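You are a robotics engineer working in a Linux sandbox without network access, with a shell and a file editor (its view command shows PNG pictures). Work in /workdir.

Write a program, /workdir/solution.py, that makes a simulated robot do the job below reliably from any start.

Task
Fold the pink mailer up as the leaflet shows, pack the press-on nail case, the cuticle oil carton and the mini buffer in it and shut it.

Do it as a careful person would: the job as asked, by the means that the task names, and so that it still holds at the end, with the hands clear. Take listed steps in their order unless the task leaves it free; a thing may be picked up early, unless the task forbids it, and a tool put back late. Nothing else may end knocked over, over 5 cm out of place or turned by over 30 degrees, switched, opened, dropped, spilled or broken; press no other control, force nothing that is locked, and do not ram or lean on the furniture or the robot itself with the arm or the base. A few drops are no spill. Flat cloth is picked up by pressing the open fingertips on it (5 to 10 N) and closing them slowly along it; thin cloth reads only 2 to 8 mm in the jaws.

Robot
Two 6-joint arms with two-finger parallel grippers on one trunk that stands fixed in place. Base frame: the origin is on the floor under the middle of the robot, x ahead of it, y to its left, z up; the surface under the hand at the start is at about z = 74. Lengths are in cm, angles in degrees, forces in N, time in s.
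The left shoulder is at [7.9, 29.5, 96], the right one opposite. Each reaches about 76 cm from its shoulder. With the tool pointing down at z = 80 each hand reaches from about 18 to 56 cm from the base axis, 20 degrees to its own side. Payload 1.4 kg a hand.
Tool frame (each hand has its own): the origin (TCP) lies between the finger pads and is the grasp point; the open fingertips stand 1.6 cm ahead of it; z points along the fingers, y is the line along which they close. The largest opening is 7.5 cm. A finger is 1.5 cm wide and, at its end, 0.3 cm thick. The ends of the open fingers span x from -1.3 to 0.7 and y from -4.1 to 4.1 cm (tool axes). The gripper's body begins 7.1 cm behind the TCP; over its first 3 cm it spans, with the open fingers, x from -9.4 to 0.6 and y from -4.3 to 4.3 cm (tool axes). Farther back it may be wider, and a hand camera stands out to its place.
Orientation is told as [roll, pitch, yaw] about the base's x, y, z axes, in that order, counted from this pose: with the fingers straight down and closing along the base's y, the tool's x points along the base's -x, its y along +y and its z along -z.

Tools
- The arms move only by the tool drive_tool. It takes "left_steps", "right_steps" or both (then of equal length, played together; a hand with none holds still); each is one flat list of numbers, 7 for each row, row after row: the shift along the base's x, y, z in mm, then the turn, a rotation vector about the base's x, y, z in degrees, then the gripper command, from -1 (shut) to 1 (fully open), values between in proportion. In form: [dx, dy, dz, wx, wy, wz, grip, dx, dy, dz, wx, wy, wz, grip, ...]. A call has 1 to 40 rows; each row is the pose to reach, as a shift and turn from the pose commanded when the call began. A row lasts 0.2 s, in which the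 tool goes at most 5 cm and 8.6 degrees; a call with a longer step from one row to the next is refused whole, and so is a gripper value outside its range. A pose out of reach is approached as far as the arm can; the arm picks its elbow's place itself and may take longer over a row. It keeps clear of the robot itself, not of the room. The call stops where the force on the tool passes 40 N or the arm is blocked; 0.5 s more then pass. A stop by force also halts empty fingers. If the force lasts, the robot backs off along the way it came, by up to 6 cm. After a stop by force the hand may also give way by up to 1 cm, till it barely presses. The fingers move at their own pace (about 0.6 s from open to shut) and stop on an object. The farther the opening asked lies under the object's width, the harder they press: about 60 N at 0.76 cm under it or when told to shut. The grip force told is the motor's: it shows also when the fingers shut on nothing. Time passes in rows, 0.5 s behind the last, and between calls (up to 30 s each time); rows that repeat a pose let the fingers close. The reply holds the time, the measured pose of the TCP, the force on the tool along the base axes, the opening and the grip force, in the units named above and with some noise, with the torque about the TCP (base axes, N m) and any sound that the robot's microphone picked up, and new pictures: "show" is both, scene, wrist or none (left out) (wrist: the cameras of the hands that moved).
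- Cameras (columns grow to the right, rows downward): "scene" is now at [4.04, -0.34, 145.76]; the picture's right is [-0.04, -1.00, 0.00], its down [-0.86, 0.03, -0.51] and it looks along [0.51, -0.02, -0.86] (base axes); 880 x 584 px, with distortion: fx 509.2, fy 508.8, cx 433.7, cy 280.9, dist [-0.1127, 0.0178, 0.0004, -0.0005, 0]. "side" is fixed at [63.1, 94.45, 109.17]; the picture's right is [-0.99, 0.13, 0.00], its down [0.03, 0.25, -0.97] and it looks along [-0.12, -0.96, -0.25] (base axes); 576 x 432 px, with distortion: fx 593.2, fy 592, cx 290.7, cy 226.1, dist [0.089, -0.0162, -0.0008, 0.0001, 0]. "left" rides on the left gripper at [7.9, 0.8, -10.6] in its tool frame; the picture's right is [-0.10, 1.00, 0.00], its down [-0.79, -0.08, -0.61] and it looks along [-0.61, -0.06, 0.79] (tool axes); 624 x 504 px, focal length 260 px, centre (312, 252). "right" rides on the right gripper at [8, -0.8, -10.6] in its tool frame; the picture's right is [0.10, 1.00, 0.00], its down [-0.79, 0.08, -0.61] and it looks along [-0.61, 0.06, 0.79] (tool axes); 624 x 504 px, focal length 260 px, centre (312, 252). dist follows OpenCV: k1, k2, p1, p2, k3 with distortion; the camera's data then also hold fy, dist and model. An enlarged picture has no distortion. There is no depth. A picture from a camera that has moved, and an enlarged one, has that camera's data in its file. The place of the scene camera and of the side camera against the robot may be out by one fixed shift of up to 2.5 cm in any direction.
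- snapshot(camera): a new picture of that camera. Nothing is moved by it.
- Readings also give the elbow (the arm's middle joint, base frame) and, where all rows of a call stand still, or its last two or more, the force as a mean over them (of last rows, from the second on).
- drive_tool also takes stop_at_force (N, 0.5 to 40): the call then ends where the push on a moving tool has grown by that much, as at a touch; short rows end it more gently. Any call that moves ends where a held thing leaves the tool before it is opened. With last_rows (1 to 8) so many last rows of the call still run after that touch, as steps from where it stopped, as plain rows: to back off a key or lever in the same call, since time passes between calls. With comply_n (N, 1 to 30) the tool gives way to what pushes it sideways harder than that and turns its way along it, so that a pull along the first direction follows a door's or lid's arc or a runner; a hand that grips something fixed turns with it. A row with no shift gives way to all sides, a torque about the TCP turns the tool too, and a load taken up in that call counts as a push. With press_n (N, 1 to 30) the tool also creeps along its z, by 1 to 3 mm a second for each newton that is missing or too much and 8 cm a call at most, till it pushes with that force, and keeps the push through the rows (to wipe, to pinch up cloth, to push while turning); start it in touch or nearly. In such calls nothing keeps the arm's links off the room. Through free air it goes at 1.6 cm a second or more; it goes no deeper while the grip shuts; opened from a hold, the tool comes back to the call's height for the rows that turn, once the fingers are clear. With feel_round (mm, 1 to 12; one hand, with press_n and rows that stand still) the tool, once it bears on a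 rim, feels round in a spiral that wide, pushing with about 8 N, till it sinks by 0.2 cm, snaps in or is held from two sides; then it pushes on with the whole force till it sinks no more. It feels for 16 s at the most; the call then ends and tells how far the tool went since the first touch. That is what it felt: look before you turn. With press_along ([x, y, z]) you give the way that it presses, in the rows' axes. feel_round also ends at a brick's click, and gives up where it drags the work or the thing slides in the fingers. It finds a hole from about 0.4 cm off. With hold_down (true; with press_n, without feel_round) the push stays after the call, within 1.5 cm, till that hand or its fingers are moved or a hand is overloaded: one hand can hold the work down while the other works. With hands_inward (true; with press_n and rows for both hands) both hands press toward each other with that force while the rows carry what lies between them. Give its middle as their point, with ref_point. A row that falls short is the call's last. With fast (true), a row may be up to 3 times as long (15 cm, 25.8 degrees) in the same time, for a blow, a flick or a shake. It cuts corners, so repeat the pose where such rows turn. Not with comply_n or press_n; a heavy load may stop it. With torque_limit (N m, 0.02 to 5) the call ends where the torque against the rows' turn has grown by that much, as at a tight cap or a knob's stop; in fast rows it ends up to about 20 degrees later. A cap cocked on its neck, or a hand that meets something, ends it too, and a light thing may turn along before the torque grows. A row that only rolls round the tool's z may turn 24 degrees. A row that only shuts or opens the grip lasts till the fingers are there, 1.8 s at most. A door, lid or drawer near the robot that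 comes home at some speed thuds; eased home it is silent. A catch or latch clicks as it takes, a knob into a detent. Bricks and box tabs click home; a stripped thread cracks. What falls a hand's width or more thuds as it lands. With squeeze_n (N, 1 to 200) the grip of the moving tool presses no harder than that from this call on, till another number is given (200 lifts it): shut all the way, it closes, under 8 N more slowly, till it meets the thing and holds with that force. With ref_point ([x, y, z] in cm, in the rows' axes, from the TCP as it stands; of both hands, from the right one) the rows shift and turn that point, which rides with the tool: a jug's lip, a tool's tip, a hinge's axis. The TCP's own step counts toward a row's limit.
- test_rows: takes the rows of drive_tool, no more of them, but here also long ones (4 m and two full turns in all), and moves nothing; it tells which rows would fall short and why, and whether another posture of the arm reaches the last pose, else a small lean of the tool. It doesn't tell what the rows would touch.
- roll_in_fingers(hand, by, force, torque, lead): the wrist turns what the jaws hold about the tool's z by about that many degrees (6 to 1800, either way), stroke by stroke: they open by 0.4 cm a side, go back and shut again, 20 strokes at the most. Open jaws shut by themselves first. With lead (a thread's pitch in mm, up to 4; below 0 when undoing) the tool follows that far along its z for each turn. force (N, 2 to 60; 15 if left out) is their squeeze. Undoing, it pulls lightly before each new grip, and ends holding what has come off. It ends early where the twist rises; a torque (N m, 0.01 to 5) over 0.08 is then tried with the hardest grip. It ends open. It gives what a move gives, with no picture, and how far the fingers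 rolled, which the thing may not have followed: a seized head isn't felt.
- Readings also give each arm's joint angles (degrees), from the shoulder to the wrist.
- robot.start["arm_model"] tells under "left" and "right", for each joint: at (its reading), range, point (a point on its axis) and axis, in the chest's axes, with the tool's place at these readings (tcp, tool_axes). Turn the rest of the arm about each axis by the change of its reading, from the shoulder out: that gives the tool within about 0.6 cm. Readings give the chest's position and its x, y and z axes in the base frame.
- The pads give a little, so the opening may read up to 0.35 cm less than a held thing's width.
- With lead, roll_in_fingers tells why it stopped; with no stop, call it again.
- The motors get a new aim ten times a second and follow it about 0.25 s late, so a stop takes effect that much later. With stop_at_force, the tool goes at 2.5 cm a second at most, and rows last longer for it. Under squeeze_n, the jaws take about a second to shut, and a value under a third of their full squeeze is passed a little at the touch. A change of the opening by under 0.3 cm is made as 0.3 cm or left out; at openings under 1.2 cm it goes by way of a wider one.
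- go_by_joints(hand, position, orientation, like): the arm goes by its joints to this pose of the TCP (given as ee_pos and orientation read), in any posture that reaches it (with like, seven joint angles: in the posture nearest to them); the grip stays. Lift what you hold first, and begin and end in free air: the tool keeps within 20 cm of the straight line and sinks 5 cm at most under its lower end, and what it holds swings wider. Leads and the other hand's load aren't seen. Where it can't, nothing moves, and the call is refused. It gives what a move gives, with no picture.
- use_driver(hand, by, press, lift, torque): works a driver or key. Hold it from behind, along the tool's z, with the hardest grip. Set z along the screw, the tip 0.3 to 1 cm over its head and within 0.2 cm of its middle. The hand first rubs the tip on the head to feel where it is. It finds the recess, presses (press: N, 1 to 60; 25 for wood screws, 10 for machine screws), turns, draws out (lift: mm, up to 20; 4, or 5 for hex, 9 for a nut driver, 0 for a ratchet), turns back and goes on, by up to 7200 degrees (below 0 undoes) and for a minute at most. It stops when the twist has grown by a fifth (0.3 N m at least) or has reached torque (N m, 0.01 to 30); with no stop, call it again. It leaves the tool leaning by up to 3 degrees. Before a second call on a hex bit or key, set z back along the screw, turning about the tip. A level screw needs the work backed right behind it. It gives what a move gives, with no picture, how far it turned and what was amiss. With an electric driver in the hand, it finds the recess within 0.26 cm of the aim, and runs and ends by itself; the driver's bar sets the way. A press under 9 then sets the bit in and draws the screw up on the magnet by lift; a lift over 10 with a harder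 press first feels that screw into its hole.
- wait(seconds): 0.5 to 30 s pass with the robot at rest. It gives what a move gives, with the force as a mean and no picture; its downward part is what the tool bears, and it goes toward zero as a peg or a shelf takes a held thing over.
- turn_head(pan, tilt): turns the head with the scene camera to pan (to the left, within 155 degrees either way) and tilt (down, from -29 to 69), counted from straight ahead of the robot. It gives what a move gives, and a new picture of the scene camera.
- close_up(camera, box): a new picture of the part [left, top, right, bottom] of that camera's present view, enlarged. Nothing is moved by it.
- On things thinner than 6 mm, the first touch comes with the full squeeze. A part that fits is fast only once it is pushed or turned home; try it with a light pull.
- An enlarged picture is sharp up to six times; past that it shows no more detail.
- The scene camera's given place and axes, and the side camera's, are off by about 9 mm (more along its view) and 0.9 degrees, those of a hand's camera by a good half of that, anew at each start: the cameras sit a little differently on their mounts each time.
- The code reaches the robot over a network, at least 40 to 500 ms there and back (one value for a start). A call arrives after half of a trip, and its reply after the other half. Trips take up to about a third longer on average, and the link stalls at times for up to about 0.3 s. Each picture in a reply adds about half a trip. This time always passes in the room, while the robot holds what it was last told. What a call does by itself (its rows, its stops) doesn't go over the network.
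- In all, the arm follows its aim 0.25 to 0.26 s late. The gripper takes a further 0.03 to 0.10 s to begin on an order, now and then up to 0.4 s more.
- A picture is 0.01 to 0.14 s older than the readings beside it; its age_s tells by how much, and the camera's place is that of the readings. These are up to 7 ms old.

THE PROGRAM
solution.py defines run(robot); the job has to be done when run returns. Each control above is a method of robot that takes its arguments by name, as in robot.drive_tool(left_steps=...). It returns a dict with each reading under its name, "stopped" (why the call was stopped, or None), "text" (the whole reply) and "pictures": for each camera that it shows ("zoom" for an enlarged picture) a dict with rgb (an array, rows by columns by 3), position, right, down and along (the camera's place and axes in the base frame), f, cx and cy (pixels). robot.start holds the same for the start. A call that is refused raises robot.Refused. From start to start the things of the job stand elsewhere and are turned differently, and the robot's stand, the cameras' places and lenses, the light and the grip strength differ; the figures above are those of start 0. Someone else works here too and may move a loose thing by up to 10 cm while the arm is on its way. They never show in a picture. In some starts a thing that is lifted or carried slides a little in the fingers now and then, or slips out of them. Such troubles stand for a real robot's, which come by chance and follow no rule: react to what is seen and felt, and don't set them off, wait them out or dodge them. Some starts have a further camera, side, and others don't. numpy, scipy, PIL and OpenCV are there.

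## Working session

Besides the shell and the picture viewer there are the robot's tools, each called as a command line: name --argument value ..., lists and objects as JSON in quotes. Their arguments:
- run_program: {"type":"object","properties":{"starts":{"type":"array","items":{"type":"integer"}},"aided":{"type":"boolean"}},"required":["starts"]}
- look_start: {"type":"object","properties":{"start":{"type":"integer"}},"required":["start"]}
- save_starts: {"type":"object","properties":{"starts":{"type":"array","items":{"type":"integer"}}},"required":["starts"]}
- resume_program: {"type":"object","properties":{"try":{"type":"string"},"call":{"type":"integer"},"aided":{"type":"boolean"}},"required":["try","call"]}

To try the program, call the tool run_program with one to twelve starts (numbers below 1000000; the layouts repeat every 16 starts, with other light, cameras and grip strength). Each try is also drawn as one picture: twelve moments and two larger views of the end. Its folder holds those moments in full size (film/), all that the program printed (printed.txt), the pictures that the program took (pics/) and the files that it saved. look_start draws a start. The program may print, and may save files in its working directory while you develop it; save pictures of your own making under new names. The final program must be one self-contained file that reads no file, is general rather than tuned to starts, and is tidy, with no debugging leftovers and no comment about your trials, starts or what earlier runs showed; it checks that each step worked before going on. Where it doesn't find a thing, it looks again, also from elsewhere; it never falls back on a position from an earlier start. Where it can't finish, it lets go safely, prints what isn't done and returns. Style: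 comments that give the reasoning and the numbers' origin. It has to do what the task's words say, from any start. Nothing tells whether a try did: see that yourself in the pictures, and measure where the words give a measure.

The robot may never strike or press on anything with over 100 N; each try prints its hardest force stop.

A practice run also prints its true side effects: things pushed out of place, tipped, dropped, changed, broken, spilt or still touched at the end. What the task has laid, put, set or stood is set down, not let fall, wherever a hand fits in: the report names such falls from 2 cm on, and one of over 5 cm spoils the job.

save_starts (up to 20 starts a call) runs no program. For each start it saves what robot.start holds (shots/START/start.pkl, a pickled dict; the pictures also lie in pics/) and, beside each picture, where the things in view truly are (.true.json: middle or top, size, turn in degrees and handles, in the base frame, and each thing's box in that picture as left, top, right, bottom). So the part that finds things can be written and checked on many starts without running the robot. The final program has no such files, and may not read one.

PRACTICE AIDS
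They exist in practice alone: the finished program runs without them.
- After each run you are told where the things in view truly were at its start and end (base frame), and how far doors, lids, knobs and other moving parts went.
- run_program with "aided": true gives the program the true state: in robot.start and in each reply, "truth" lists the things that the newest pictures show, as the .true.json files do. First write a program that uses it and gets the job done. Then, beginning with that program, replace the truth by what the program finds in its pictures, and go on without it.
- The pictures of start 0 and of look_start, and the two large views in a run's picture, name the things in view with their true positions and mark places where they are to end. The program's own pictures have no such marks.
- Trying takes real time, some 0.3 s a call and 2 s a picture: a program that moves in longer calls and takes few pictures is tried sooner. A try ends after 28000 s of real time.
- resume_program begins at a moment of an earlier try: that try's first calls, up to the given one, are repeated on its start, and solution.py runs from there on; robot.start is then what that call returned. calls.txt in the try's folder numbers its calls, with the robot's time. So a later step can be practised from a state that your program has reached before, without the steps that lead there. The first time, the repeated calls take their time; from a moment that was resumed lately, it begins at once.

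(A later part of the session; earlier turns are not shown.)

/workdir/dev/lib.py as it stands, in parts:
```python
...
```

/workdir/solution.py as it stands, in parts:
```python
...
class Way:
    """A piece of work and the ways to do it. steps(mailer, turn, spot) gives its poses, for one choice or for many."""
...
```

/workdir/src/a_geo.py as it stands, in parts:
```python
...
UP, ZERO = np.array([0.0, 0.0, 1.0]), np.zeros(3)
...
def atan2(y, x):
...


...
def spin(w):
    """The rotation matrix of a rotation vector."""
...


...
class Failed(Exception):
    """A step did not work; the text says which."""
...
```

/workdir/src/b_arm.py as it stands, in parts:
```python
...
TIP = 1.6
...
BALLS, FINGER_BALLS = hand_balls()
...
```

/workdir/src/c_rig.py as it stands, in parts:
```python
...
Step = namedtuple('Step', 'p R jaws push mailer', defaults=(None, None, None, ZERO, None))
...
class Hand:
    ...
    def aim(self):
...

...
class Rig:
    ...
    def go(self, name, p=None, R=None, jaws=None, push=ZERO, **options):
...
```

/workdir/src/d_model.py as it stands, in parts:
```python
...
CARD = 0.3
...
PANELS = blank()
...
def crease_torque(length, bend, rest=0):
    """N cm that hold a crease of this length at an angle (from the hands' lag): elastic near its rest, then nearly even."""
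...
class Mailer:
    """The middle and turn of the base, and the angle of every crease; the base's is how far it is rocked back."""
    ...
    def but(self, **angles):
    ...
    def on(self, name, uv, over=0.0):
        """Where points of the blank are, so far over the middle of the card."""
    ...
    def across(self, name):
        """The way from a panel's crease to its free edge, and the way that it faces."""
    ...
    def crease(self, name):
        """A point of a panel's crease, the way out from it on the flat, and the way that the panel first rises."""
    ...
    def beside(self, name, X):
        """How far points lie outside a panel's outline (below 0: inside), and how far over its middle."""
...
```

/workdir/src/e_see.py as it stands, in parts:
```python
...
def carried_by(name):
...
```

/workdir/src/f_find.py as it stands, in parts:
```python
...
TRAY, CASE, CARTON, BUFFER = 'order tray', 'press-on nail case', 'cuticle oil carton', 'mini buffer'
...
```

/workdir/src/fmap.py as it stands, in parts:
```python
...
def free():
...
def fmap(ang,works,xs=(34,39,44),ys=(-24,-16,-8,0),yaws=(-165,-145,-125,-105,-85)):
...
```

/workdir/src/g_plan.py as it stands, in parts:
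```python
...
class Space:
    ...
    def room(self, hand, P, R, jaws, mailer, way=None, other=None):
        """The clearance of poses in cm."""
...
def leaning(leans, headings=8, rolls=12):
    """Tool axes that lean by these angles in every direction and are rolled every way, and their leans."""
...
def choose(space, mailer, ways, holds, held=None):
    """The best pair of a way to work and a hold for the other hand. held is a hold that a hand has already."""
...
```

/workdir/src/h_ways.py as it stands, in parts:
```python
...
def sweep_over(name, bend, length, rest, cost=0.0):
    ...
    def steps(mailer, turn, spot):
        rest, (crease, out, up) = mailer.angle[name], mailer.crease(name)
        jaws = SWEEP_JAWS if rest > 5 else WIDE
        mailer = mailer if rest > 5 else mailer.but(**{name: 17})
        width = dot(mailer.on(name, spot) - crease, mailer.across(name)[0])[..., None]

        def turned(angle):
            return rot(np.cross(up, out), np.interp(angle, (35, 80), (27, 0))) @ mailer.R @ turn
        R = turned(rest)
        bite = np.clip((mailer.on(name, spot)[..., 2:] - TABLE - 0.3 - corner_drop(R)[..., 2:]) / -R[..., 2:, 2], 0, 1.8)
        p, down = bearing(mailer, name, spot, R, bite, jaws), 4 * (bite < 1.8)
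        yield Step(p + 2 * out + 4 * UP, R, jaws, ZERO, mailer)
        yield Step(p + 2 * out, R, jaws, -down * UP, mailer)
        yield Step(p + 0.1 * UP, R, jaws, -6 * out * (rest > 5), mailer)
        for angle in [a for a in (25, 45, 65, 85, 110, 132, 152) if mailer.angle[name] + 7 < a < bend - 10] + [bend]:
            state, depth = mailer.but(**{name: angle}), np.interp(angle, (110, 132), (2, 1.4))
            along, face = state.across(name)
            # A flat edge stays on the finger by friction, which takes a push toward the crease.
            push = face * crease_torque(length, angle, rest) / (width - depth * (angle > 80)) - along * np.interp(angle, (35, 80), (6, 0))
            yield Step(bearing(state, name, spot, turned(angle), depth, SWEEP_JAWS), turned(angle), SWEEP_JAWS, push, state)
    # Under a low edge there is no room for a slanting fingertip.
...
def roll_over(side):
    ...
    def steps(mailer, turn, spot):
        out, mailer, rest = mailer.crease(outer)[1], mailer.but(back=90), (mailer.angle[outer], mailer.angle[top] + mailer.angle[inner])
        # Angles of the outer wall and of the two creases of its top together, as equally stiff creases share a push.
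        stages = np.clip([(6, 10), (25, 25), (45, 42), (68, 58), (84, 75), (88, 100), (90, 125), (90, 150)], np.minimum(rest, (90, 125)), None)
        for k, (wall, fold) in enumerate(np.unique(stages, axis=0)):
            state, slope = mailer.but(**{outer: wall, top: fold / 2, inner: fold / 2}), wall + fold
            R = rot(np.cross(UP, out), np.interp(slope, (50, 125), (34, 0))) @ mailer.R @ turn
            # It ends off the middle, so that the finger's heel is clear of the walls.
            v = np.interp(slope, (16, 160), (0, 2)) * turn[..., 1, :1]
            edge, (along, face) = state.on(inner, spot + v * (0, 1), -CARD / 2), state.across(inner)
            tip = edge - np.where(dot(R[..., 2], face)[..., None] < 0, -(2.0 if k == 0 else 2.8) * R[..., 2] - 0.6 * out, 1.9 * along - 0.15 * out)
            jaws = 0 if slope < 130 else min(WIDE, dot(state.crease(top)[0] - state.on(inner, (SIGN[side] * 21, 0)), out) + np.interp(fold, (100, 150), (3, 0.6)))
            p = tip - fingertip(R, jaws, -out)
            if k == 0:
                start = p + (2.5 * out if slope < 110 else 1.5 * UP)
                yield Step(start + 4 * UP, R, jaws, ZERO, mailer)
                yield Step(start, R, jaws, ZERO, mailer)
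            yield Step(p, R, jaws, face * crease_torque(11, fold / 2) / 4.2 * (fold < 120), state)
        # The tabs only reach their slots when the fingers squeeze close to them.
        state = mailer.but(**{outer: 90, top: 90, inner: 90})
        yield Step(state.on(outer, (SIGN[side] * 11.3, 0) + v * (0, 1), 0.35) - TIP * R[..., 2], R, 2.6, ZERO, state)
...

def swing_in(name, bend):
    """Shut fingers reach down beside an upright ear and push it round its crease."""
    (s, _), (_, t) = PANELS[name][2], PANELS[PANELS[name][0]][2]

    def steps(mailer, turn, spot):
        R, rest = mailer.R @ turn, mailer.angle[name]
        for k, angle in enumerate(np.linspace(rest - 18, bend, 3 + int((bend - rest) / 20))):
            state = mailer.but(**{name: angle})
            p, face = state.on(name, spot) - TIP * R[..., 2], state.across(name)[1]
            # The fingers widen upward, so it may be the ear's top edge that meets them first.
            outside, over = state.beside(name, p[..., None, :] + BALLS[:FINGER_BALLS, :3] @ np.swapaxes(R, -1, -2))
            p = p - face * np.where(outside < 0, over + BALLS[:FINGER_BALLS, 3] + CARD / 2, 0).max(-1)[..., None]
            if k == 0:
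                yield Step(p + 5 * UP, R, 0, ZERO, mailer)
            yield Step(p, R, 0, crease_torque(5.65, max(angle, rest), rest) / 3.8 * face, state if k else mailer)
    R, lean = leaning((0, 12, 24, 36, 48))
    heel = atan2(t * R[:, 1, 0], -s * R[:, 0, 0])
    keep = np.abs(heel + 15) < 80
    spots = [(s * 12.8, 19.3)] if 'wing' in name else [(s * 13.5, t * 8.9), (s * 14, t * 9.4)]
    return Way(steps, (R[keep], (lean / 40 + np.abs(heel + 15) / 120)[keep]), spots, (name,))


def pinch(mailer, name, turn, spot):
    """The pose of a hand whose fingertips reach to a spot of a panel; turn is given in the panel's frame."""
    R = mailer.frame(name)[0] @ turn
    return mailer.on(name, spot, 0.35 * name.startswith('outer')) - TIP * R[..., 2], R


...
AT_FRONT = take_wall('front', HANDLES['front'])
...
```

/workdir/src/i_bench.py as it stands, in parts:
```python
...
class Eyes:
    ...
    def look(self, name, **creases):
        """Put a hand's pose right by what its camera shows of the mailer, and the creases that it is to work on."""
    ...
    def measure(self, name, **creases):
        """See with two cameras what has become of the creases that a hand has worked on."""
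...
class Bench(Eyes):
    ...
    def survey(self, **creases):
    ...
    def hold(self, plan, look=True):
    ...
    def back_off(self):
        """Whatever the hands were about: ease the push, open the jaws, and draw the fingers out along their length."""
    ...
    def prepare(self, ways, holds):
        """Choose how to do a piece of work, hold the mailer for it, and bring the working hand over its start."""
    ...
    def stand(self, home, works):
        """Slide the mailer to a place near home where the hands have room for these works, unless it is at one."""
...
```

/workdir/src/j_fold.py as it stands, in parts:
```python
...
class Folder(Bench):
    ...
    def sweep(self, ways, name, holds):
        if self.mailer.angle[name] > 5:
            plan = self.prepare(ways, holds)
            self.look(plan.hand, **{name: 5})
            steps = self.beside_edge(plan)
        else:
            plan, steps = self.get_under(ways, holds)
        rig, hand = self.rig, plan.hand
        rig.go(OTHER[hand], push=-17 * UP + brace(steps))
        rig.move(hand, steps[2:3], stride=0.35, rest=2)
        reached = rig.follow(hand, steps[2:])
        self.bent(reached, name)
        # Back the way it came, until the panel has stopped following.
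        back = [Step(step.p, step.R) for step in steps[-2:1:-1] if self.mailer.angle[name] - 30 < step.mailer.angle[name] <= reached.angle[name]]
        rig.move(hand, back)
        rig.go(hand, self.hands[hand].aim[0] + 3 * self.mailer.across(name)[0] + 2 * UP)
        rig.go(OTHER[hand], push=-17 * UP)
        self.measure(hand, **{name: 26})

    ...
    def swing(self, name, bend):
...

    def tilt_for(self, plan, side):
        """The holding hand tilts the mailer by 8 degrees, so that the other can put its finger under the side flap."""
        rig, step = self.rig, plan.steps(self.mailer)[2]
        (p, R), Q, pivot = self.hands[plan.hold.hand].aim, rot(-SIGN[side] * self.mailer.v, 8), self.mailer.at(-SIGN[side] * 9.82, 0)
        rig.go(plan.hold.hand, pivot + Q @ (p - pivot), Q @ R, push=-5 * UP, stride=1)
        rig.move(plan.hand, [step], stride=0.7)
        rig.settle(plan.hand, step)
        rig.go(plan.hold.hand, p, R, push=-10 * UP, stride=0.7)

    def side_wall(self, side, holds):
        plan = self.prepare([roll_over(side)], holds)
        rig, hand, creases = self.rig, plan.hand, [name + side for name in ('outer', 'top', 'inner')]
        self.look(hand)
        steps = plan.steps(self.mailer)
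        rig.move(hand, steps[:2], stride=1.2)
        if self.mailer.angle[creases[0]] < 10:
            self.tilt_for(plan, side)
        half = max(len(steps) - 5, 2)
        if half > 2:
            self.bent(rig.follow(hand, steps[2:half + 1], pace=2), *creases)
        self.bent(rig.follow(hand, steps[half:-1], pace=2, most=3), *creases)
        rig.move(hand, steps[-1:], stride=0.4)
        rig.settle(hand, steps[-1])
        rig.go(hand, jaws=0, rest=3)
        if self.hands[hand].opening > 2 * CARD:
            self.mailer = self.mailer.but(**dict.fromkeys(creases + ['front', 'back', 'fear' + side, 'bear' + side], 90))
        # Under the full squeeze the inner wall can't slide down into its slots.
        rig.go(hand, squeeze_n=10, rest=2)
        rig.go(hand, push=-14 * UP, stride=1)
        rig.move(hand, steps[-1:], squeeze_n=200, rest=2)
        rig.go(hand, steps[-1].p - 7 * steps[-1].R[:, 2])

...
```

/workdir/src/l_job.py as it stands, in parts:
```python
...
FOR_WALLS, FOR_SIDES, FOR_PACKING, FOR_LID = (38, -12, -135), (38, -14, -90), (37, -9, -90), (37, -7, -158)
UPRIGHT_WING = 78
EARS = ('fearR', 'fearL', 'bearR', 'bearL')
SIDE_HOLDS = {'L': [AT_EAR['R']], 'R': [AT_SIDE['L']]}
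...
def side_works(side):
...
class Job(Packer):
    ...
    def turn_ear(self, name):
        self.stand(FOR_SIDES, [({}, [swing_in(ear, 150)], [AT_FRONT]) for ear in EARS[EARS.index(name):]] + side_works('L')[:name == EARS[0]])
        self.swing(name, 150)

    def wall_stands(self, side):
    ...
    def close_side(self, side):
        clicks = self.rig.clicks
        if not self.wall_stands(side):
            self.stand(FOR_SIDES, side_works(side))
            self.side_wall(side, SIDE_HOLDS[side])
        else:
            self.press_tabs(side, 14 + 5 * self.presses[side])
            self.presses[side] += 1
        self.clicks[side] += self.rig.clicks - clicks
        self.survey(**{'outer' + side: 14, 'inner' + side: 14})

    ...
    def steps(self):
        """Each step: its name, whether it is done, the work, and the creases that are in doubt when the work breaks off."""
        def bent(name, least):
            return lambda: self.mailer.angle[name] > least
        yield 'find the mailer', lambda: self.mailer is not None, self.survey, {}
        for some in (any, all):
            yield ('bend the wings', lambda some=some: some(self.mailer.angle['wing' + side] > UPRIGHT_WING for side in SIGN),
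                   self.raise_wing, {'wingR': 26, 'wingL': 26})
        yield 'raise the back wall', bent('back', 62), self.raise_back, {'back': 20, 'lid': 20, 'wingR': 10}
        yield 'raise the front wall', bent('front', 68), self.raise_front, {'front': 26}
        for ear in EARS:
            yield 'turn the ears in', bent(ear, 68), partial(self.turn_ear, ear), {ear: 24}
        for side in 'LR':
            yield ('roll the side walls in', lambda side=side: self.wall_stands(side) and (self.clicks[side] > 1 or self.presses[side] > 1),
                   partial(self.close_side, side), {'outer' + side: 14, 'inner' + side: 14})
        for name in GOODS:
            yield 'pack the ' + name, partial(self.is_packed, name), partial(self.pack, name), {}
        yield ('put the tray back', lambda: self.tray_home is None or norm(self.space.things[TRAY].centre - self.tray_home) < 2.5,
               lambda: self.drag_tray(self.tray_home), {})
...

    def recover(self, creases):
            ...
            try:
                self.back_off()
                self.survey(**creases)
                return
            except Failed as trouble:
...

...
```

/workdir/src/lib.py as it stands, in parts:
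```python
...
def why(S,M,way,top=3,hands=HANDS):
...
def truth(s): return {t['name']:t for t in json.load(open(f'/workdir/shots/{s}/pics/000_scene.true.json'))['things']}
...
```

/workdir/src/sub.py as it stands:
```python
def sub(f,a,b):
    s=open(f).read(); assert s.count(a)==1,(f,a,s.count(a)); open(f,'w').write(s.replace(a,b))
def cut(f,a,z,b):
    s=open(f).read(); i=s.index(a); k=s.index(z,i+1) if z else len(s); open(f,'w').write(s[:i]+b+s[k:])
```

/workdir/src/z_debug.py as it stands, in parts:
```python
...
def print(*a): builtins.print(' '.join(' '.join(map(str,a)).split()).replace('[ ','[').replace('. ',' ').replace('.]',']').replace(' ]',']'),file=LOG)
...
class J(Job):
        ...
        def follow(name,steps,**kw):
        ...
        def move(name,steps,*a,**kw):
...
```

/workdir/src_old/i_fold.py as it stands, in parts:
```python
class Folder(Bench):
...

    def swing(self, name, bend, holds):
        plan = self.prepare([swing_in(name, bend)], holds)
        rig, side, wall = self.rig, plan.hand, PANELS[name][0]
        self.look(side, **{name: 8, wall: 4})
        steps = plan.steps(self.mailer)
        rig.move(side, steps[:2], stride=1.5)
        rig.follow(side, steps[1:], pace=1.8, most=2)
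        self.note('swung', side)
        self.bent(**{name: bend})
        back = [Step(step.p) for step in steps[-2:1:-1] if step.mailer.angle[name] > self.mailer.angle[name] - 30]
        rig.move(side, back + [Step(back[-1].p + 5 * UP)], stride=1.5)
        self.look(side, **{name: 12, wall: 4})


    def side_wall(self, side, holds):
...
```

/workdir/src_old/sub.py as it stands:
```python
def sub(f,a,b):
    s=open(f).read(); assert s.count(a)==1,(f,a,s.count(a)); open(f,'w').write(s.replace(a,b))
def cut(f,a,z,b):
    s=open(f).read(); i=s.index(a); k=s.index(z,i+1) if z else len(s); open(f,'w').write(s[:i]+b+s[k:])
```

```bash
cd /workdir; awk '$1>=532 && $1<=560' runs/109_start2/trace.txt | cut -c1-140; echo; awk '$1>=343 && $1<=353' runs/109_start2/trace.txt | cut -c1-140
```

```text
532 l tip[-9.1 -1.5 3.1] lag[-0.4 -0.2 -0.1] [-1 1 0] push[0 0 0] F[1 1 3] o0.88
532 l tip[-9.1 -1.5 3.1] lag[-0.4 -0.2 -0.1] [-1 1 0] push[0 0 0] F[1 1 3] o0.88
533 r tip[24.4 0.3 4.6] lag[0.2 0.2 0.3] [0 0 -0] push[0 0 0] F[-1 0 2] o0.0
535 r tip[24.5 0.3 0.7] lag[0.1 0.2 0.2] [0 0 -0] push[0 0 0] F[-1 1 3] o0.0
536 l tip[-9.7 -1.7 2.9] lag[-0.2 0 0.1] [-0 0 -0] push[0 0 -5] F[6 3 4] o0.85
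537 r tip[22 0.2 0.7] lag[0.1 0.3 0.2] [1 -0 0] push[-0 0 1] F[5 4 -4] o0.0
538 r tip[22.2 0.8 0.9] lag[0 0 0.1] [0 0 0] push[-0 0 1] F[2 -1 -3] o0.0
539 r tip[21.9 0.3 0.8] lag[0.2 0.3 0.1] [0 -0 0] push[-0 0 1] F[3 3 -4] o0.0
540 l tip[-9.3 -1.9 2.8] lag[-0.2 0.2 0.1] [0 1 0] push[0 0 -10] F[-8 -7 11] o0.88
541 r tip[21.4 0.2 2.5] lag[-0.3 0.2 0.1] [0 0 0] push[-1 0 1] F[7 2 -2] o0.0
542 r tip[20.5 0.3 4.3] lag[-0.4 0 -0.2] [0 1 0] push[-2 0 2] F[8 3 -1] o0.0
543 r tip[18.7 0.3 5.8] lag[0.3 -0.1 -0.1] [-0 -0 0] push[-4 1 0] F[6 4 -1] o0.0
544 r tip[16.8 0.1 7.1] lag[0.5 -0.3 0.1] [-2 -2 -1] push[-4 1 -1] F[4 6 -2] o0.0
545 r tip[14.9 -1.2 8.7] lag[0.9 0.4 0] [0 -2 -1] push[-3 0 -1] F[2 5 -1] o0.0
546 r tip[13.4 -1.5 9.7] lag[0.1 0.4 -0.1] [1 -1 -0] push[0 -1 1] F[1 5 0] o0.0
547 r tip[11.5 -1.7 9.7] lag[-0 0.3 0.2] [0 -0 -0] push[0 0 -1] F[2 -0 -3] o0.0
548 r tip[9.3 -1.4 10.4] lag[0.7 -0.1 -0.6] [-0 -2 -0] push[-2 -2 6] F[4 -4 -1] o1.8
549 r tip[9.7 -2.1 8.3] lag[0.4 0.2 0.3] [0 -1 0] push[-1 -0 -1] F[-0 1 2] o7.28
551 r tip[9.9 -3 5.8] lag[-0.5 1 0.9] [2 1 0] push[0 0 -4] F[2 1 3] o7.28
552 r tip[8.7 -1.8 4.4] lag[0 -0.1 -0.5] [-0 -0 0] push[-0 -1 6] F[1 1 3] o7.28
553 r tip[8.6 -1.6 3.1] lag[0.2 -0.3 -0] [-1 -0 0] push[-1 0 1] F[0 0 4] o5.64
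555 r tip[9.3 -2.2 1.4] lag[0.1 0.2 0.2] [0 -0 -0] push[0 0 0] F[-3 -0 3] o2.55
556 r tip[9.5 -2 1.6] lag[0.1 0.3 0.2] [1 0 -1] push[0 0 0] F[-2 -0 -3] o2.55
557 r tip[9.1 -1.8 1.7] lag[0.5 0.1 0.1] [0 -1 -0] push[0 0 0] F[-3 2 0] o0.2
558 r tip[9.1 -1.8 1.7] lag[0.5 0.1 0.1] [0 -1 -1] push[0 0 0] F[-3 2 -0] o0.27
559 r tip[9.1 -1.9 1.5] lag[0.5 0.2 0.3] [1 -1 -1] push[0 0 -14] F[-3 2 4] o0.27
560 r tip[9.2 -2.7 1] lag[0.2 0.7 0.7] [1 -1 -1] push[0 0 0] F[-1 1 2] o2.55

344 r tip[13.5 9.8 1.5] lag[-0 0.2 0.1] [0 -0 -0] push[0 0 0] F[-1 -1 2] o0.0
345 r tip[13.9 8.6 2.1] lag[0.2 -0 0.5] [-0 -0 -1] push[-0 -0 0] F[1 7 -3] o0.0
346 r tip[13.8 7 3.2] lag[0.2 0.3 0.2] [0 -0 -1] push[-0 -2 3] F[0 8 -3] o0.0
347 r tip[13.3 5.9 4.4] lag[-0.1 -0 0] [0 -0 0] push[-1 -1 3] F[4 8 -4] o0.0
348 r tip[12.2 5.1 5.1] lag[-0.1 -0.2 0] [-0 -0 1] push[-2 -1 3] F[5 8 -3] o0.0
349 r tip[10.5 5.4 5.6] lag[0.1 -1 -0.1] [-2 -0 1] push[-3 -0 2] F[3 7 -2] o0.0
350 r tip[9.5 5.6 5.4] lag[-0.6 -1.3 0.1] [-3 1 1] push[-3 -0 1] F[7 8 -1] o0.0
351 r tip[7.9 6.1 5.4] lag[-0.2 -1.4 -0] [-3 0 1] push[-5 0 -1] F[8 -5 4] o0.0
352 r tip[7.2 7.9 5] lag[-1.2 -2.2 -0.4] [-4 1 2] push[-5 0 -3] F[11 -4 6] o0.0
```

```bash
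cd /workdir/src; for s in 0 2 3 5 9 13; do echo "-- $s"; grep -hE "follow|measure|stock" ../runs/109_start$s/log.txt | awk '$1+0<240' | sed -E 's/ by[0-9.]+ \[[^]]*\]\[[^]]*\]//; s/ d\[[^]]*\]-?[0-9]+//; s/\{.*//; s/\[[^]]*\]//' | grep -E "~|follow" | tr '\n' ';' | cut -c1-900; echo; done; grep == ../runs/109_start9/log.txt; grep -l -E "(fear|bear)[LR]=170" ../runs/*/printed.txt ../runs/*/log.txt
```

```text
-- 0
14 stock wingL~0/0;39 stock wingL~0/0 ;66 measure l wingL~13/14 ;73-78 follow wingL 85/92  ;83 measure l wingL~46/46 ;

-- 2
39 measure l wingL~22/22 ;45-59 follow wingL 168/172  ;64 measure l wingL~84/102 ;82 measure r wingR~21/21 wingL~84/102 ;88-97 follow wingR 168/172  ;102 measure r wingR~98/93 wingL~84/102 ;114 stock wingL~84/102 ;127-137 follow back 140/137 lid -116/-113 wingR 80/78  ;146 stock back~66/64 lid~-63/-61 wingL~85/102 ;166-183 follow front 150/154  ;188 measure l front~84/78 fearR~0/-28 fearL~0/-26 wingL~85/102 ;204 stock front~66/78 fearR~0/-28 fearL~0/-26 wingL~85/102;215-231 follow front 150/153  ;236 measure l front~72/83 fearR~0/-28 fearL~0/-27 wingL~85/102 ;

-- 3
28 stock wingL~0/0 ;74 measure l wingL~19/19 ;80-84 follow wingL 85/88  ;89 measure l wingL~45/44 ;95-102 follow wingL 168/172  ;107 measure l wingL~94/91 ;123 stock wingR~0/0;137 stock wingR~0/0;151 stock wingR~0/0;

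-- 5
39 measure l wingL~18/18 ;45-53 follow wingL 168/171  ;58 measure l wingL~80/91 ;86 stock wingR~0/0;100 stock wingR~0/0;114 stock wingR~0/0;

-- 9
39 measure l wingL~0/4 ;50 measure l wingL~34/36 ;56-67 follow wingL 168/172  ;72 measure l wingL~95/95 ;102 measure r wingR~21/21 ;108-117 follow wingR 168/172  ;122 measure r wingR~93/90 ;149-159 follow back 140/138 lid -116/-113 wingR 80/83  ;168 stock back~65/63 lid~-59/-57 ;186-200 follow front 150/147  ;205 measure l front~67/75 back~65/59 fearR~0/-10 fearL~0/-10 ;211-217 follow front 150/84  ;222 measure l front~84/67 back~65/59 fearR~0/-10 fearL~0/-8 ;238 stock front~67/67 fearR~0/-10 fearL~0/-8;

-- 13

== 0 find the mailer (0s, t=0)
== 3 bend the wings (11s, t=8)
== 72 bend the wings (333s, t=158)
== 122 raise the back wall (539s, t=258)
== 168 raise the front wall (830s, t=389)
== 205 raise the front wall (944s, t=450)
== 238 raise the front wall (1057s, t=510)
== 249 raise the front wall (1090s, t=537)
../runs/075_start3/printed.txt
```

```bash
cd /workdir; grep -E "(fear|bear)[LR]=" runs/075_start3/printed.txt | grep -oE "^[0-9]+|(fear|bear)[LR]=[0-9]+|front=[0-9]+|back=[0-9]+" | tr '\n' ' ' | cut -c1-400; echo; for r in 074 077 079 083; do grep -E "(top|inner)[LR]=" runs/${r}_start3/printed.txt | grep -oE "^[0-9]+|(fear|bear|outer|top|inner)[LR]=[0-9]+|front=[0-9]+|back=[0-9]+" | tr '\n' ' ' | sed -E 's/outer/o/g;s/inner/i/g;s/top/t/g;s/=//g' | cut -c1-600; echo; done
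```

```text
fearL=170 fearL=91 

front89 oR3 tR6 iR6 back61 fearR90 bearR90 oR90 tR14 iR108 front86 fearR88 bearR84 oR79 tR11 iR82 

oR1 oL6 tL3 iL2 bearR88 bearL90 oL90 tL99 iL51 tL83 iL84 fearL89 bearL84 oL51 tL57 iL44 

bearL89 oL90 tL76 iL103 

tR74 iR106 
```

```bash
cd /workdir; grep -B6 -A3 "fearL=170" runs/075_start3/printed.txt | cut -c1-220; echo; grep -E "earR" runs/073_start3/printed.txt | cut -c1-200 | tail -22
```

```text
    fe57/41 T1 l-0.1 F-0,-12,2
    fe76/59 T1 l0.1 F-2,-13,1
    fe113/97 T1 l-0.1 F-3,-13,2
    fe131/135 T1 l-0.5 F-1,7,-1
    fe150/152 T1 l-0.1 F-3,12,-2
    fe150/170 T1 l0.2 F-1,13,-3
  283 swung [ 37.5 -14.1]-125 TILT 1 fearL=170 l[-6.7 -3.8  2.5] o0.0 F[-1. 13. -3.]
  285 look l q0.88 fix[-0.2 -0.5 -0.2][ 0. -3. -3.] fearL~92 front~91 [ 37.5 -14.1]-125 TILT 1 fearL=91
== MARK 285 fearL (145s)
  285 PLAN room -0.2 right spot[-13.5   8.9] z[-0.2  0.  -1. ] x[ 1.   0.  -0.2] | hold left spot[6. 2.] z[-0.   0.4 -0.9] x[-1.  0.  0.]

  224 look r q0.94 fix[-0.1  0.1  0.7][ 1. -6. -0.] fearR~1 front~92 [ 37.1 -14.3]-124 
  244 swung [ 37.1 -14.3]-124 fearR=148 r[ 6.5 -3.5  3. ] o0.0 F[ 2. -0. -1.]
  246 look r q0.97 fix[ 0.1 -0.5  0.5][ 2. -6.  0.] fearR~85 front~91 [ 37.1 -14.3]-124 fearR=82
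== MARK 246 fearR (148s)
    j.TRACE=n=='fearR'; j.swing(n,150 if n=='fearR' else 115,[AT_FRONT]); j.mark(n)
```

```bash
cd /workdir; grep -A22 "224 look" runs/073_start3/printed.txt | cut -c1-60 | tail -12 | tr '\n' ';'; cd src; python3 - <<'E'
from fmap import *
A=dict(front=80,back=57,lid=-62,wingR=92,wingL=92,fearR=-25,fearL=-25)
M=Mailer((38,-14),-90,**A)
why(free(),M,swing_in('fearR',170),3,('right',))
T=truth(2); print({k:v for k,v in T['pink mailer left front ear'].items() if k not in ('box','centre','size')})
E
```

```text
  246 look r q0.97 fix[ 0.1 -0.5  0.5][ 2. -6.  0.] fearR~85;== MARK 246 fearR (148s);  246 PLAN room 1.4 left spot[-13.3  -8.7] z[ 0.1  0.1 -1. ];   >> 248 heard: thud, thud;   >> 249 heard: thud;  252 look r q0.00 fix[ 0.1 -0.5  0.5][ 2. -6.  0.] [-9. 67.;   >> 253 right hand out of reach, approached as far as the ;   >> 254 right hand out of reach, approached as far as the ;   >> 255 right hand out of reach, approached as far as the ;  257 pinched [-9. 67.]153 TILT 45  r[-57.7  45.9   5.9] o0.;  257 route left room -10.4;Traceback (most recent call last):;   r 67 z [-0.  -0.2 -1. ] x [-1.  0. -0.] [14.  -9.4] front 2.5@12[ 0 -0  1.] J6 2.7@12 table 2.8@1[0 0 1.]
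   r 81 z [ 0.1 -0.1 -1. ] x [-0.9 -0.5 -0.1] [14.  -9.4] front 2.4@12[ 0 -0  1.] table 2.7@1[0 0 1.] fearR 3.1@1[-3  1 -4.]
   r 93 z [ 0.2 -0.  -1. ] x [-0.8 -0.5 -0.2] [14.  -9.4] front 2.4@12[ 0 -0 -1.] table 2.7@1[0 0 1.] thing0 3.5@0arm
{'name': 'pink mailer left front ear', 'handles': [[32.2, -14.1, 74.1]], 'moves': 'turns', 'axis': [0.94, 0.33, 0.0], 'pivot': [33.2, -18.7, 74.1], 'now': -0.0, 'shut_open': [90.0, 0.0]}
```

```bash
cd /workdir; awk '$1>=207 && $1<=219' runs/109_start9/trace.txt | cut -c1-110; awk '$1+0>=205 && $1+0<=223' runs/109_start9/log.txt | cut -c1-170;  awk '$1>=190 && $1<=203' runs/109_start9/trace.txt | cut -c1-110
```

```text
208 l tip[-3.9 -9 5.2] lag[-0.1 0.5 0.4] [1 -0 0] push[0 0 0] F[-0 -0 1] o3.52
209 l tip[-4 -8.5 4.9] lag[0 -0 -0.1] [-0 -0 0] push[0 0 0] F[-0 -0 3] o3.52
210 r tip[3.7 2.1 0.3] lag[-0.6 0.1 0.3] [-0 1 1] push[0 -2 -17] F[4 1 23] o0.0
211 l tip[-4.6 -3.4 7.4] lag[0.6 -2.9 -2.4] [-7 -1 -1] push[0 6 0] F[1 -7 1] o3.52
212 l tip[-4.5 -2.4 6.7] lag[0.5 -2.7 -1.8] [-7 -0 -1] push[-0 4 0] F[1 -9 2] o3.52
213 l tip[-4.4 -1 4] lag[0.4 -0.7 0.5] [-2 -1 -1] push[0 2 -3] F[1 -13 -0] o3.52
214 l tip[-4 -0.6 3.9] lag[0 0.5 -0.7] [1 -1 -0] push[-0 -4 2] F[1 -8 1] o3.52
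215 l tip[-3.8 -1.7 3] lag[-0.2 1.6 0.2] [4 -0 -0] push[0 -2 -1] F[0 -6 3] o3.52
216 l tip[-3.9 -1.3 1.6] lag[-0.1 1.2 1.6] [3 -0 -0] push[0 0 -3] F[-0 4 0] o3.52
218 l tip[-3.8 -7.3 4.2] lag[-0.2 0.7 0.7] [2 0 0] push[0 0 0] F[-0 9 -2] o3.52
219 l tip[-3.9 -6.5 10] lag[-0.1 -0.3 -0.1] [-1 0 0] push[0 0 0] F[1 -1 -2] o3.52
205 measure l by1.9 [-1.7 -0.6 0.2][-1 -5 1] front~67/75 back~65/59 fearR~0/-10 fearL~0/-10 d[0.5 -0]-0 {front=75 fearR=-10 fearL=-10}
205 PLAN sweep_over 1.6 l [-4 -12.2] z[-0 0.3 -1] x[1 -0 0] | r [3 2.5] z[-0.5 0 -0.8] x[0.7 -0.5 -0.5]
207 look l by1.4 [-1.6 0.8 -0.1][-4 -5 -1] front~63/75 back~65/59 fearR~0/-10 fearL~0/-10 d[0.5 -0]-0
211-217 follow front 150/84 [-0.5 3.9 0.1] {front=84}
222 measure l by0.0 [-1.6 0.8 -0.1][-4 -5 -1] front~84/67 back~65/59 fearR~0/-10 fearL~0/-8 d[0.4 0]-1 {front=67 fearL=-8}
190 l tip[-3.8 -8 3.6] lag[0.3 -0.8 -0.8] [-2 -1 -0] push[1 6 6] F[1 -6 -7] o6.44
191 l tip[-3.7 -5.3 5.2] lag[0.2 -1.9 -0.9] [-5 -2 0] push[4 13 -4] F[-1 -14 2] o3.56
192 l tip[-3.9 -1.6 6] lag[-0.1 -2.6 -1] [-7 -0 1] push[2 10 -2] F[2 -13 1] o3.56
193 l tip[-4 -0.2 5.1] lag[0 -0.7 -1] [-2 -0 0] push[-1 1 -1] F[1 -11 4] o3.52
194 l tip[-3.9 -0.3 4.5] lag[-0.1 0.1 -1.1] [0 0 -0] push[-0 -0 -4] F[1 -11 8] o3.52
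195 l tip[-3.9 -0.4 4.1] lag[-0.1 0.3 -0.9] [1 0 -0] push[0 1 -6] F[1 -12 10] o3.52
196 l tip[-3.8 -0.2 3.9] lag[-0.2 0.1 -0.7] [1 0 -0] push[1 3 -8] F[1 -12 12] o3.52
197 l tip[-3.8 -0.1 3.8] lag[-0.2 0.1 -0.6] [1 0 -0] push[1 4 -10] F[-1 -2 13] o3.52
198 l tip[-3.8 -0.1 3.7] lag[-0.2 0 -0.5] [1 0 -1] push[1 5 -12] F[-1 -3 14] o3.52
199 l tip[-3.9 0 3.5] lag[-0.1 -0.1 -0.3] [1 0 -1] push[1 6 -13] F[-1 -10 15] o3.52
201 l tip[-3.3 -7.4 3.8] lag[-0.2 1 0.9] [3 0 -0] push[0 0 0] F[-1 7 -4] o3.52
202 l tip[-3.5 -6.2 9.8] lag[-0 -0.4 -0.1] [-1 0 0] push[0 0 0] F[1 1 -3] o3.52
203 r tip[3.6 2.5 0.3] lag[-0.5 -0 0.3] [-0 1 1] push[0 0 -17] F[2 -0 24] o0.0
```

```bash
cd /workdir; for a in "2 45 58" "2 88 96" "3 95 101" "5 45 52" "9 56 66" "9 108 116" "2 166 182"; do set -- $a; awk -v a=$2 -v b=$3 '$1>=a && $1<=b' runs/109_start$1/trace.txt | sed -E 's/.*tip\[([^ ]*) ([^ ]*) ([^]]*)\] lag\[([^ ]*) ([^ ]*) ([^]]*)\].*/\3(\4,\5,\6)/' | tr '\n' ' '; echo; done
```

```text
3.2(-1.5,0.6,-1.1) 3.4(-1.2,0.5,-0.5) 4.2(0.2,0,-0.4) 4.7(-0.6,-0.4,-0.8) 4.1(0,-0.5,-0.4) 3.6(0.5,-0.2,-0.2) 2.3(0.2,0.1,0.5) 1.6(0.8,0.1,-0.1) 1.6(0.8,0.1,-0.1) 1.6(0.7,0.2,-0.1) 1.6(0.7,0.1,-0) 1.6(0.7,0.2,-0) 1.5(0.7,0.2,-0) 1.5(0.7,0.2,0) 
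1.8(0.3,0.1,-0) 2.6(0,0.1,0.1) 3.5(0.1,0.1,-0.2) 4.1(0.8,-0.2,-0.4) 3(0.5,-0.3,0.6) 2.7(-0.8,-0,0.7) 2.4(-0.9,0.1,0.5) 1.9(-0.7,0.3,0) 1.3(-0.4,0.4,0.1) 
4.6(-1.8,-0,-1) 4.6(-1.3,0,-0.6) 4.8(-0.5,-0.6,-1) 3.9(-0.1,-0.6,-0.2) 3.1(0.7,0.3,0.2) 2.3(0.4,0.4,0.6) 1.3(0.8,0.3,0.2) 
2.5(-1.8,0.5,-0.8) 2.6(-1.5,0.8,0.1) 3.9(0.7,0.1,-0.1) 4.6(-0.2,-0.2,-0.7) 4.4(-0.9,-0.4,-0.6) 3.9(0.4,-0.1,-0.4) 2.7(0.4,0.3,0.1) 1.5(0.5,0.3,0.3) 
5.3(-2.1,0.5,-1.9) 4.6(-1.4,0.5,-0.7) 6(-0.5,-0.1,-1.8) 4.2(0.1,0,-0.2) 2.9(1.1,0.3,1) 2.9(1.2,0.3,0.8) 2.8(1.2,0.3,0.8) 2.7(1,0.3,0.8) 2.6(1,0.4,0.6) 1.7(0.7,0.5,0.5) 2(-0.4,-0,-0.1) 
1.7(1.2,0.3,-0.3) 2.1(1.2,0.4,0.2) 3.3(-0.4,0.4,0.1) 4.3(0.5,-0,-0.8) 4.1(0.2,-0.1,-0.6) 3.2(-0.5,-0.1,0.1) 2.9(-0.4,-0.1,-0.1) 1.7(-0.1,-0.1,0.2) 0.9(-0.2,-0.1,0.4) 
2.8(-0.1,0.4,0.3) 3(0.4,-0.9,-0.5) 2.8(0.4,-0.7,-0.2) 3.2(0.4,-0.9,-0.5) 3.8(0.4,-1.1,-1.1) 4.3(-0.2,-0.7,0.1) 4.6(-0.1,-0.9,0.2) 4.6(-0.3,-0.2,0.2) 4.2(-0.4,0.4,0.3) 3.7(-0.4,0.6,0.5) 3.5(-0.4,1,0.1) 3.2(-0.4,1,0) 3.1(-0.4,0.9,0.1) 3(-0.4,0.8,0.2) 3(-0.4,0.8,0.2) 2.9(-0.4,0.8,0.3) 2.7(-0.4,0.7,0.5) 
```

```bash
cd /workdir/src; python3 - <<'E'
from sub import *
sub('h_ways.py','''        yield Step(p + 0.1 * UP, R, jaws, -6 * out * (rest > 5), mailer)
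''','''        # A low edge stays on the finger by friction, which takes a push toward the crease.
        stick = np.interp(rest, (22, 35), (6, 0))
        yield Step(p + 0.1 * UP, R, jaws, -stick * out * (rest > 5), mailer)
''')
sub('h_ways.py','''            # A flat edge stays on the finger by friction, which takes a push toward the crease.
            push = face * crease_torque(length, angle, rest) / (width - depth * (angle > 80)) - along * np.interp(angle, (35, 80), (6, 0))
''','''            # The push is that for a soft crease: too much would send the finger up and over the edge.
            push = 0.7 * face * crease_torque(length, angle, rest) / (width - depth * (angle > 80)) - along * np.interp(angle, (35, 80), (stick, 0))
''')
cut('h_ways.py','def swing_in','def pinch','''def swing_in(name, bend):
    """Shut fingers reach down beside an upright ear and push it round its crease."""
    wall = PANELS[name][0]
    (s, _), (_, t) = PANELS[name][2], PANELS[wall][2]

    def steps(mailer, turn, spot):
        rest, slope = mailer.angle[name], mailer.angle[wall]
        for k, angle in enumerate(np.linspace(rest - 20, bend, 3 + int((bend - rest) / 20))):
            # The first push also raises a wall that leans out. Toward the end the hand may roll along with the ear.
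            state = mailer.but(**{name: angle, wall: np.interp(angle, (rest, rest + 20, bend), (slope, max(slope, 76), slope))})
            R = mailer.R @ turn @ spin(spot[..., 2:] * s * t * np.interp(angle, (80, 170), (0, 1)) * UP)
            p, face = state.on(name, spot[..., :2]) - TIP * R[..., 2], state.across(name)[1]
            # The fingers widen upward, so it may be the ear's top edge that meets them first.
            outside, over = state.beside(name, p[..., None, :] + BALLS[:FINGER_BALLS, :3] @ np.swapaxes(R, -1, -2))
            p = p - face * np.where(outside < 0, over + BALLS[:FINGER_BALLS, 3] + CARD / 2, 0).max(-1)[..., None]
            if k == 0:
                yield Step(p + 5.5 * UP, R, 0, ZERO, mailer)
            yield Step(p, R, 0, 0.8 * crease_torque(5.65, max(angle, rest), rest) / 3.8 * face, state if k else mailer)
    R, lean = leaning((0, 12, 24, 36))
    heel = atan2(t * R[:, 1, 0], -s * R[:, 0, 0])
    keep = np.abs(heel + 15) < 50
    spots = [(s * 13.4, t * 8.6, roll) for roll in (0, 55)]
    return Way(steps, (R[keep], (lean / 40 + np.abs(heel + 15) / 120)[keep]), spots, (name, wall))


''')
sub('j_fold.py',"self.measure(hand, **{name: 26})","""# Near its end the front wall presses its ears backward against the side flaps.
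        ears = dict.fromkeys(sorted(carried_by(name) - {name}), 11)
        self.mailer = self.mailer.but(**dict.fromkeys(ears, -15))
        self.measure(hand, **{name: 26}, **ears)""")
cut('j_fold.py','    def swing','    def tilt_for','''    def swing(self, name, bend, holds):
        plan = self.prepare([swing_in(name, bend)], holds)
        rig, hand, wall = self.rig, plan.hand, PANELS[name][0]
        self.look(hand, **{name: 6, wall: 4})
        steps = plan.steps(self.mailer)
        rig.move(hand, steps[:2], stride=1.5)
        reached = rig.follow(hand, steps[1:], pace=1.8, most=2.5)
        self.bent(reached, name)
        back = [Step(step.p, step.R) for step in steps[-2:0:-1] if self.mailer.angle[name] - 35 < step.mailer.angle[name] <= reached.angle[name]]
        rig.move(hand, back, stride=1.5)
        rig.go(hand, self.hands[hand].aim[0] + 5.5 * UP, stride=1.5)
        self.measure(hand, **{name: 24})

''')
sub('j_fold.py','''            self.bent(rig.follow(hand, steps[2:half + 1], pace=2), *creases)
''','''            rest, self.mailer = self.mailer, rig.follow(hand, steps[2:half + 1], pace=2)
            # The wrist has turned far, and its error with it.
            self.look(hand, **dict.fromkeys(creases, 14))
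            if self.mailer.angle[creases[0]] < 60:
                raise Failed('the outer wall did not rise')
''')
sub('j_fold.py',"rest, self.mailer = self.mailer, rig.follow(hand, steps[2:half + 1], pace=2)","self.mailer = rig.follow(hand, steps[2:half + 1], pace=2)")
sub('j_fold.py',"        self.bent(rig.follow(hand, steps[half:-1], pace=2, most=3), *creases)\n","        rig.follow(hand, steps[half:-1], pace=2, most=3)\n")
sub('h_ways.py',"state, slope = mailer.but(**{outer: wall, top: fold / 2, inner: fold / 2}), wall + fold",
 "state, slope = mailer.but(**{outer: wall, top: fold / 2, inner: fold / 2, 'fear' + side: 90, 'bear' + side: 90}), wall + fold")
sub('l_job.py',"EARS = ('fearR', 'fearL', 'bearR', 'bearL')","EARS = ('fearR', 'bearR', 'fearL', 'bearL')")
sub('l_job.py','''[({}, [swing_in(ear, 150)], [AT_FRONT]) for ear in EARS[EARS.index(name):]] + side_works('L')[:name == EARS[0]])
        self.swing(name, 150)
''','''[({}, [swing_in(ear, 160)], [AT_FRONT]) for ear in EARS[EARS.index(name):]] + side_works('L')[:name == EARS[0]])
        self.swing(name, 160, [AT_FRONT])

    def square_ears(self):
        """Once the walls are locked, an ear that stands out over the right flap can't give way to it, so it is bent right over."""
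        ears = [name for name in EARS[:2] if self.mailer.angle[name] < 90]
        self.stand(FOR_SIDES, [({}, [swing_in(ear, 174)], SIDE_HOLDS['R']) for ear in ears] + side_works('R'))
        for ear in ears:
            self.swing(ear, 174, SIDE_HOLDS['R'])
''')
sub('l_job.py','''            self.stand(FOR_SIDES, side_works(side))
''','''            if side == 'R' and self.mailer.angle['outerR'] < 20:
                self.square_ears()
            self.stand(FOR_SIDES, side_works(side))
''')
sub('l_job.py',"self.survey(**{'outer' + side: 14, 'inner' + side: 14})","self.survey(**{'outer' + side: 24, 'inner' + side: 24})")
sub('l_job.py',"{'outer' + side: 14, 'inner' + side: 14})","{'outer' + side: 24, 'inner' + side: 24})")
sub('l_job.py',"bent('back', 62)","bent('back', 52)")
sub('l_job.py',"bent('front', 68), self.raise_front, {'front': 26}","bent('front', 66), self.raise_front, {'front': 26, 'fearR': 11, 'fearL': 11}")
sub('l_job.py','''                self.back_off()
''','''                self.back_off()
                self.space.things = {name: thing for name, thing in self.space.things.items() if name == TRAY}
''')
E
python3 - <<'E'
from fmap import *
A=dict(front=80,back=57,lid=-62,wingR=92,wingL=92,fearR=-25,fearL=-25)
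t=time.time()
fmap(A,[({}, [swing_in(e,160)],[AT_FRONT]) for e in EARS],(35,38,41),(-20,-14,-8),(-100,-90,-80))
A=dict(front=88,back=87,lid=-62,wingR=92,wingL=92,fearR=75,bearR=75,fearL=90,bearL=90,outerL=90,topL=90,innerL=90)
fmap(A,[({}, [swing_in(e,174)],SIDE_HOLDS['R']) for e in EARS[:2]],(35,38,41),(-20,-14,-8),(-100,-90,-80))
fmap(A,side_works('R'),(35,38,41),(-20,-14,-8),(-100,-90,-80)); print(time.time()-t)
E
```

```text
x (35, 38, 41) y (-20, -14, -8)
 -100   .   .   . |   .   .   . |   .   .   . 
  -90   .   .   . |   .   .   . |   .   .   . 
  -80   .   .   . |   .   .   . |   .   .   . 
x (35, 38, 41) y (-20, -14, -8)
 -100 r13 r13 r13 | r13 r13 r13 | r13 r13 r13 
  -90 r13 r13 r13 | r13 r13 r13 | r13 r13 r13 
  -80 r12 r12 r12 | r13 r13 r13 | r13 r13 r13 
x (35, 38, 41) y (-20, -14, -8)
 -100   .   .   . | r17 r17 r17 | r17 r17 r17 
  -90 r16 r16 r16 | r17 r17 r17 | r17 r17 r17 
  -80 r08 r08 r08 | r16 r16 r17 | r17 r17 r17 
14.384490489959717
```

```bash
cd /workdir/src; python3 - <<'E'
from fmap import *
A=dict(front=80,back=57,lid=-62,wingR=92,wingL=92,fearR=-25,fearL=-25)
M=Mailer((38,-14),-90,**A)
for e in EARS:
    p=choose(free(),M,[swing_in(e,160)],[AT_FRONT]); print(e,p and (p.room,p.hand,p.hold.room))
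why(free(),M,swing_in('fearR',160),1,('right',)); why(free(),M,AT_FRONT,2,('left',))
why(free(),M.but(front=88,back=87,fearR=75,bearR=75,fearL=90,bearL=90,outerL=90,topL=90,innerL=90),swing_in('bearR',174),2,('right',))
E
```

```text
fearR None
bearR (np.float64(1.9578233759341666), 'right', np.float64(2.5))
fearL None
bearL (np.float64(0.152609811724111), 'left', np.float64(2.5))
   r 4 z [ 0.  0. -1.] x [-1.  0.  0.] [13.4 -8.6  0. ] table 2.1@1[ 0 -0  1.] J6 2.7@12 front 3.0@12[-5 -1 -4.]
   l 4 z [ 0.  0. -1.] x [-1. -0.  0.] [-6.5 -8.6] table 2.8@1[ 0 -0  1.] J4 3.2@0 thing0 3.5@0arm
   l 13 z [ 0.3  0.  -1. ] x [-1.   0.  -0.3] [-4.  -8.6] table 2.7@1[ 0 -0  1.] thing0 3.5@0arm front 4.3@1[-1  1 -8.]
   r 74 z [ 0.   0.4 -0.9] x [-1.  0.  0.] [13.4  8.6  0. ] wingR 2.0@7[-3  3 -8.] fearR 2.3@4[-3 -0 -1.] table 2.8@7[ 0 -0  1.]
   r 79 z [ 0.   0.4 -0.9] x [-0.5 -0.8 -0.4] [13.4  8.6 55. ] wingR 1.8@7[-3  3 -8.] lid 2.4@7[-4  1 -2.] fearR 2.6@3[ 0 -0 -1.]
```

```bash
cd /workdir/src; grep -E "^(284|305) PLAN" ../runs/109_start2/log.txt; python3 - <<'E'
from sub import *
sub('h_ways.py',"np.interp(angle, (80, 170), (0, 1))","np.interp(angle, (20, 150), (0, 1))")
sub('h_ways.py',"keep = np.abs(heel + 15) < 50","keep = np.abs(heel + 15) < 80")
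sub('h_ways.py',"for roll in (0, 55)]","for roll in (0, 45, 90)]")
E
python3 - <<'E'
from fmap import *
A=dict(front=80,back=57,lid=-62,wingR=92,wingL=92,fearR=-25,fearL=-25)
M=Mailer((38,-14),-90,**A)
def say(pl):
    S=pl.steps(M); return f'{pl.hand[0]} {pl.way.spot[pl.i]} z{(M.R.T@S[-1].R)[:,2].round(1)} x{(M.R.T@S[0].R)[:,0].round(1)}{(M.R.T@S[-1].R)[:,0].round(1)}'
for e in EARS:
    p=choose(free(),M,[swing_in(e,160)],[AT_FRONT]); print(e,p and (p.room.round(1),say(p),say(p.hold)))
why(free(),M,swing_in('bearL',160),2,('left',))
why(free(),M,AT_FRONT,12,('left',))
E
```

```text
284 PLAN swing_in 1.0 r [13.5 -8.9] z[0 0 -1] x[-0.5 -0.9 0] | l [-4 -8.6] z[0.7 -0 -0.7] x[-0.7 -0 -0.7]
305 PLAN swing_in 1.7 l [-14 -9.4] z[0.4 -0 -0.9] x[0.8 -0.5 0.4] | r [6.5 -8.6] z[-0.3 -0.1 -1] x[1 -0 -0.3]
fearR None
bearR (np.float64(2.0), 'r [13.4  8.6  0. ] z[-0.  -0.2 -1. ] x[-1.  0. -0.][-1.  0. -0.]', 'l [-4.  -8.6] z[ 0.5  0.  -0.9] x[-0.9  0.  -0.5][-0.9  0.  -0.5]')
fearL None
bearL (np.float64(1.2), 'l [-13.4   8.6  45. ] z[ 0.6 -0.  -0.8] x[-0. -1. -0.][ 0.6 -0.7  0.4]', 'r [ 4.  -8.6] z[-0.3  0.  -1. ] x[ 1.   0.  -0.3][ 1.   0.  -0.3]')
   l 418 z [ 0.6 -0.  -0.8] x [-0. -1. -0.] [-13.4   8.6  45. ] table 0.6@1[0 0 1.] lid 1.2@11[-4 -1 -2.] bearL 1.4@11[-5 -1 -4.]
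   l 280 z [ 0.4 -0.  -0.9] x [-0. -1. -0.] [-13.4   8.6  45. ] table 0.3@1[0 0 1.] lid 0.6@11[-4 -1 -2.] wingL 1.2@11[-4 -1 -2.]
   l 4 z [ 0.  0. -1.] x [-1. -0.  0.] [-6.5 -8.6] table 2.8@1[ 0 -0  1.] J4 3.2@0 thing0 3.5@0arm
   l 13 z [ 0.3  0.  -1. ] x [-1.   0.  -0.3] [-4.  -8.6] table 2.7@1[ 0 -0  1.] thing0 3.5@0arm front 4.3@1[-1  1 -8.]
   l 29 z [ 0.5  0.  -0.9] x [-0.9  0.  -0.5] [-4.  -8.6] table 2.6@1[ 0 -0  1.] fearL 2.6@2[-0  1 -5.] thing0 3.5@0arm
   l 12 z [ 0.3  0.  -1. ] x [-1.   0.  -0.3] [-6.5 -8.6] fearL 2.3@2[ 0  1 -3.] table 2.7@1[ 0 -0  1.] thing0 3.5@0arm
   l 30 z [ 0.5  0.  -0.9] x [-0.9  0.  -0.5] [ 4.  -8.6] front 1.5@1[  8   0 -12.] fearL 1.9@1[  8   0 -12.] table 2.6@1[ 0 -0  1.]
   l 31 z [ 0.5  0.  -0.9] x [-0.9  0.  -0.5] [ 6.5 -8.6] front 1.5@1[  8   0 -12.] fearL 2.0@1[  8   0 -12.] table 2.6@1[ 0 -0  1.]
   l 5 z [ 0.  0. -1.] x [-1. -0.  0.] [-4.  -8.6] reach 1.3@0 table 2.8@1[ 0 -0  1.] thing0 3.5@0arm
   l 14 z [ 0.3  0.  -1. ] x [-1.   0.  -0.3] [ 4.  -8.6] reach 1.2@1 table 2.7@1[ 0 -0  1.] thing0 3.5@0arm
   l 45 z [ 0.7  0.  -0.7] x [-0.7  0.  -0.7] [-4.  -8.6] fearL 0.9@2[-0  1 -5.] front 2.1@1[-1 -1 -8.] table 2.5@1[ 0 -0  1.]
   l 28 z [ 0.5  0.  -0.9] x [-0.9  0.  -0.5] [-6.5 -8.6] fearL 0.4@2[ 0  1 -3.] table 2.6@1[ 0 -0  1.] thing0 3.5@0arm
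   l 44 z [ 0.7  0.  -0.7] x [-0.7  0.  -0.7] [-6.5 -8.6] fearL -0.6@2[ 0 -1 -3.] front 2.1@1[-1 -1 -8.] table 2.5@1[ 0 -0  1.]
   l 46 z [ 0.7  0.  -0.7] x [-0.7  0.  -0.7] [ 4.  -8.6] fearL -1.4@1[  8   0 -12.] front -0.3@1[  8   0 -12.] table 2.5@1[ 0 -0  1.]
```

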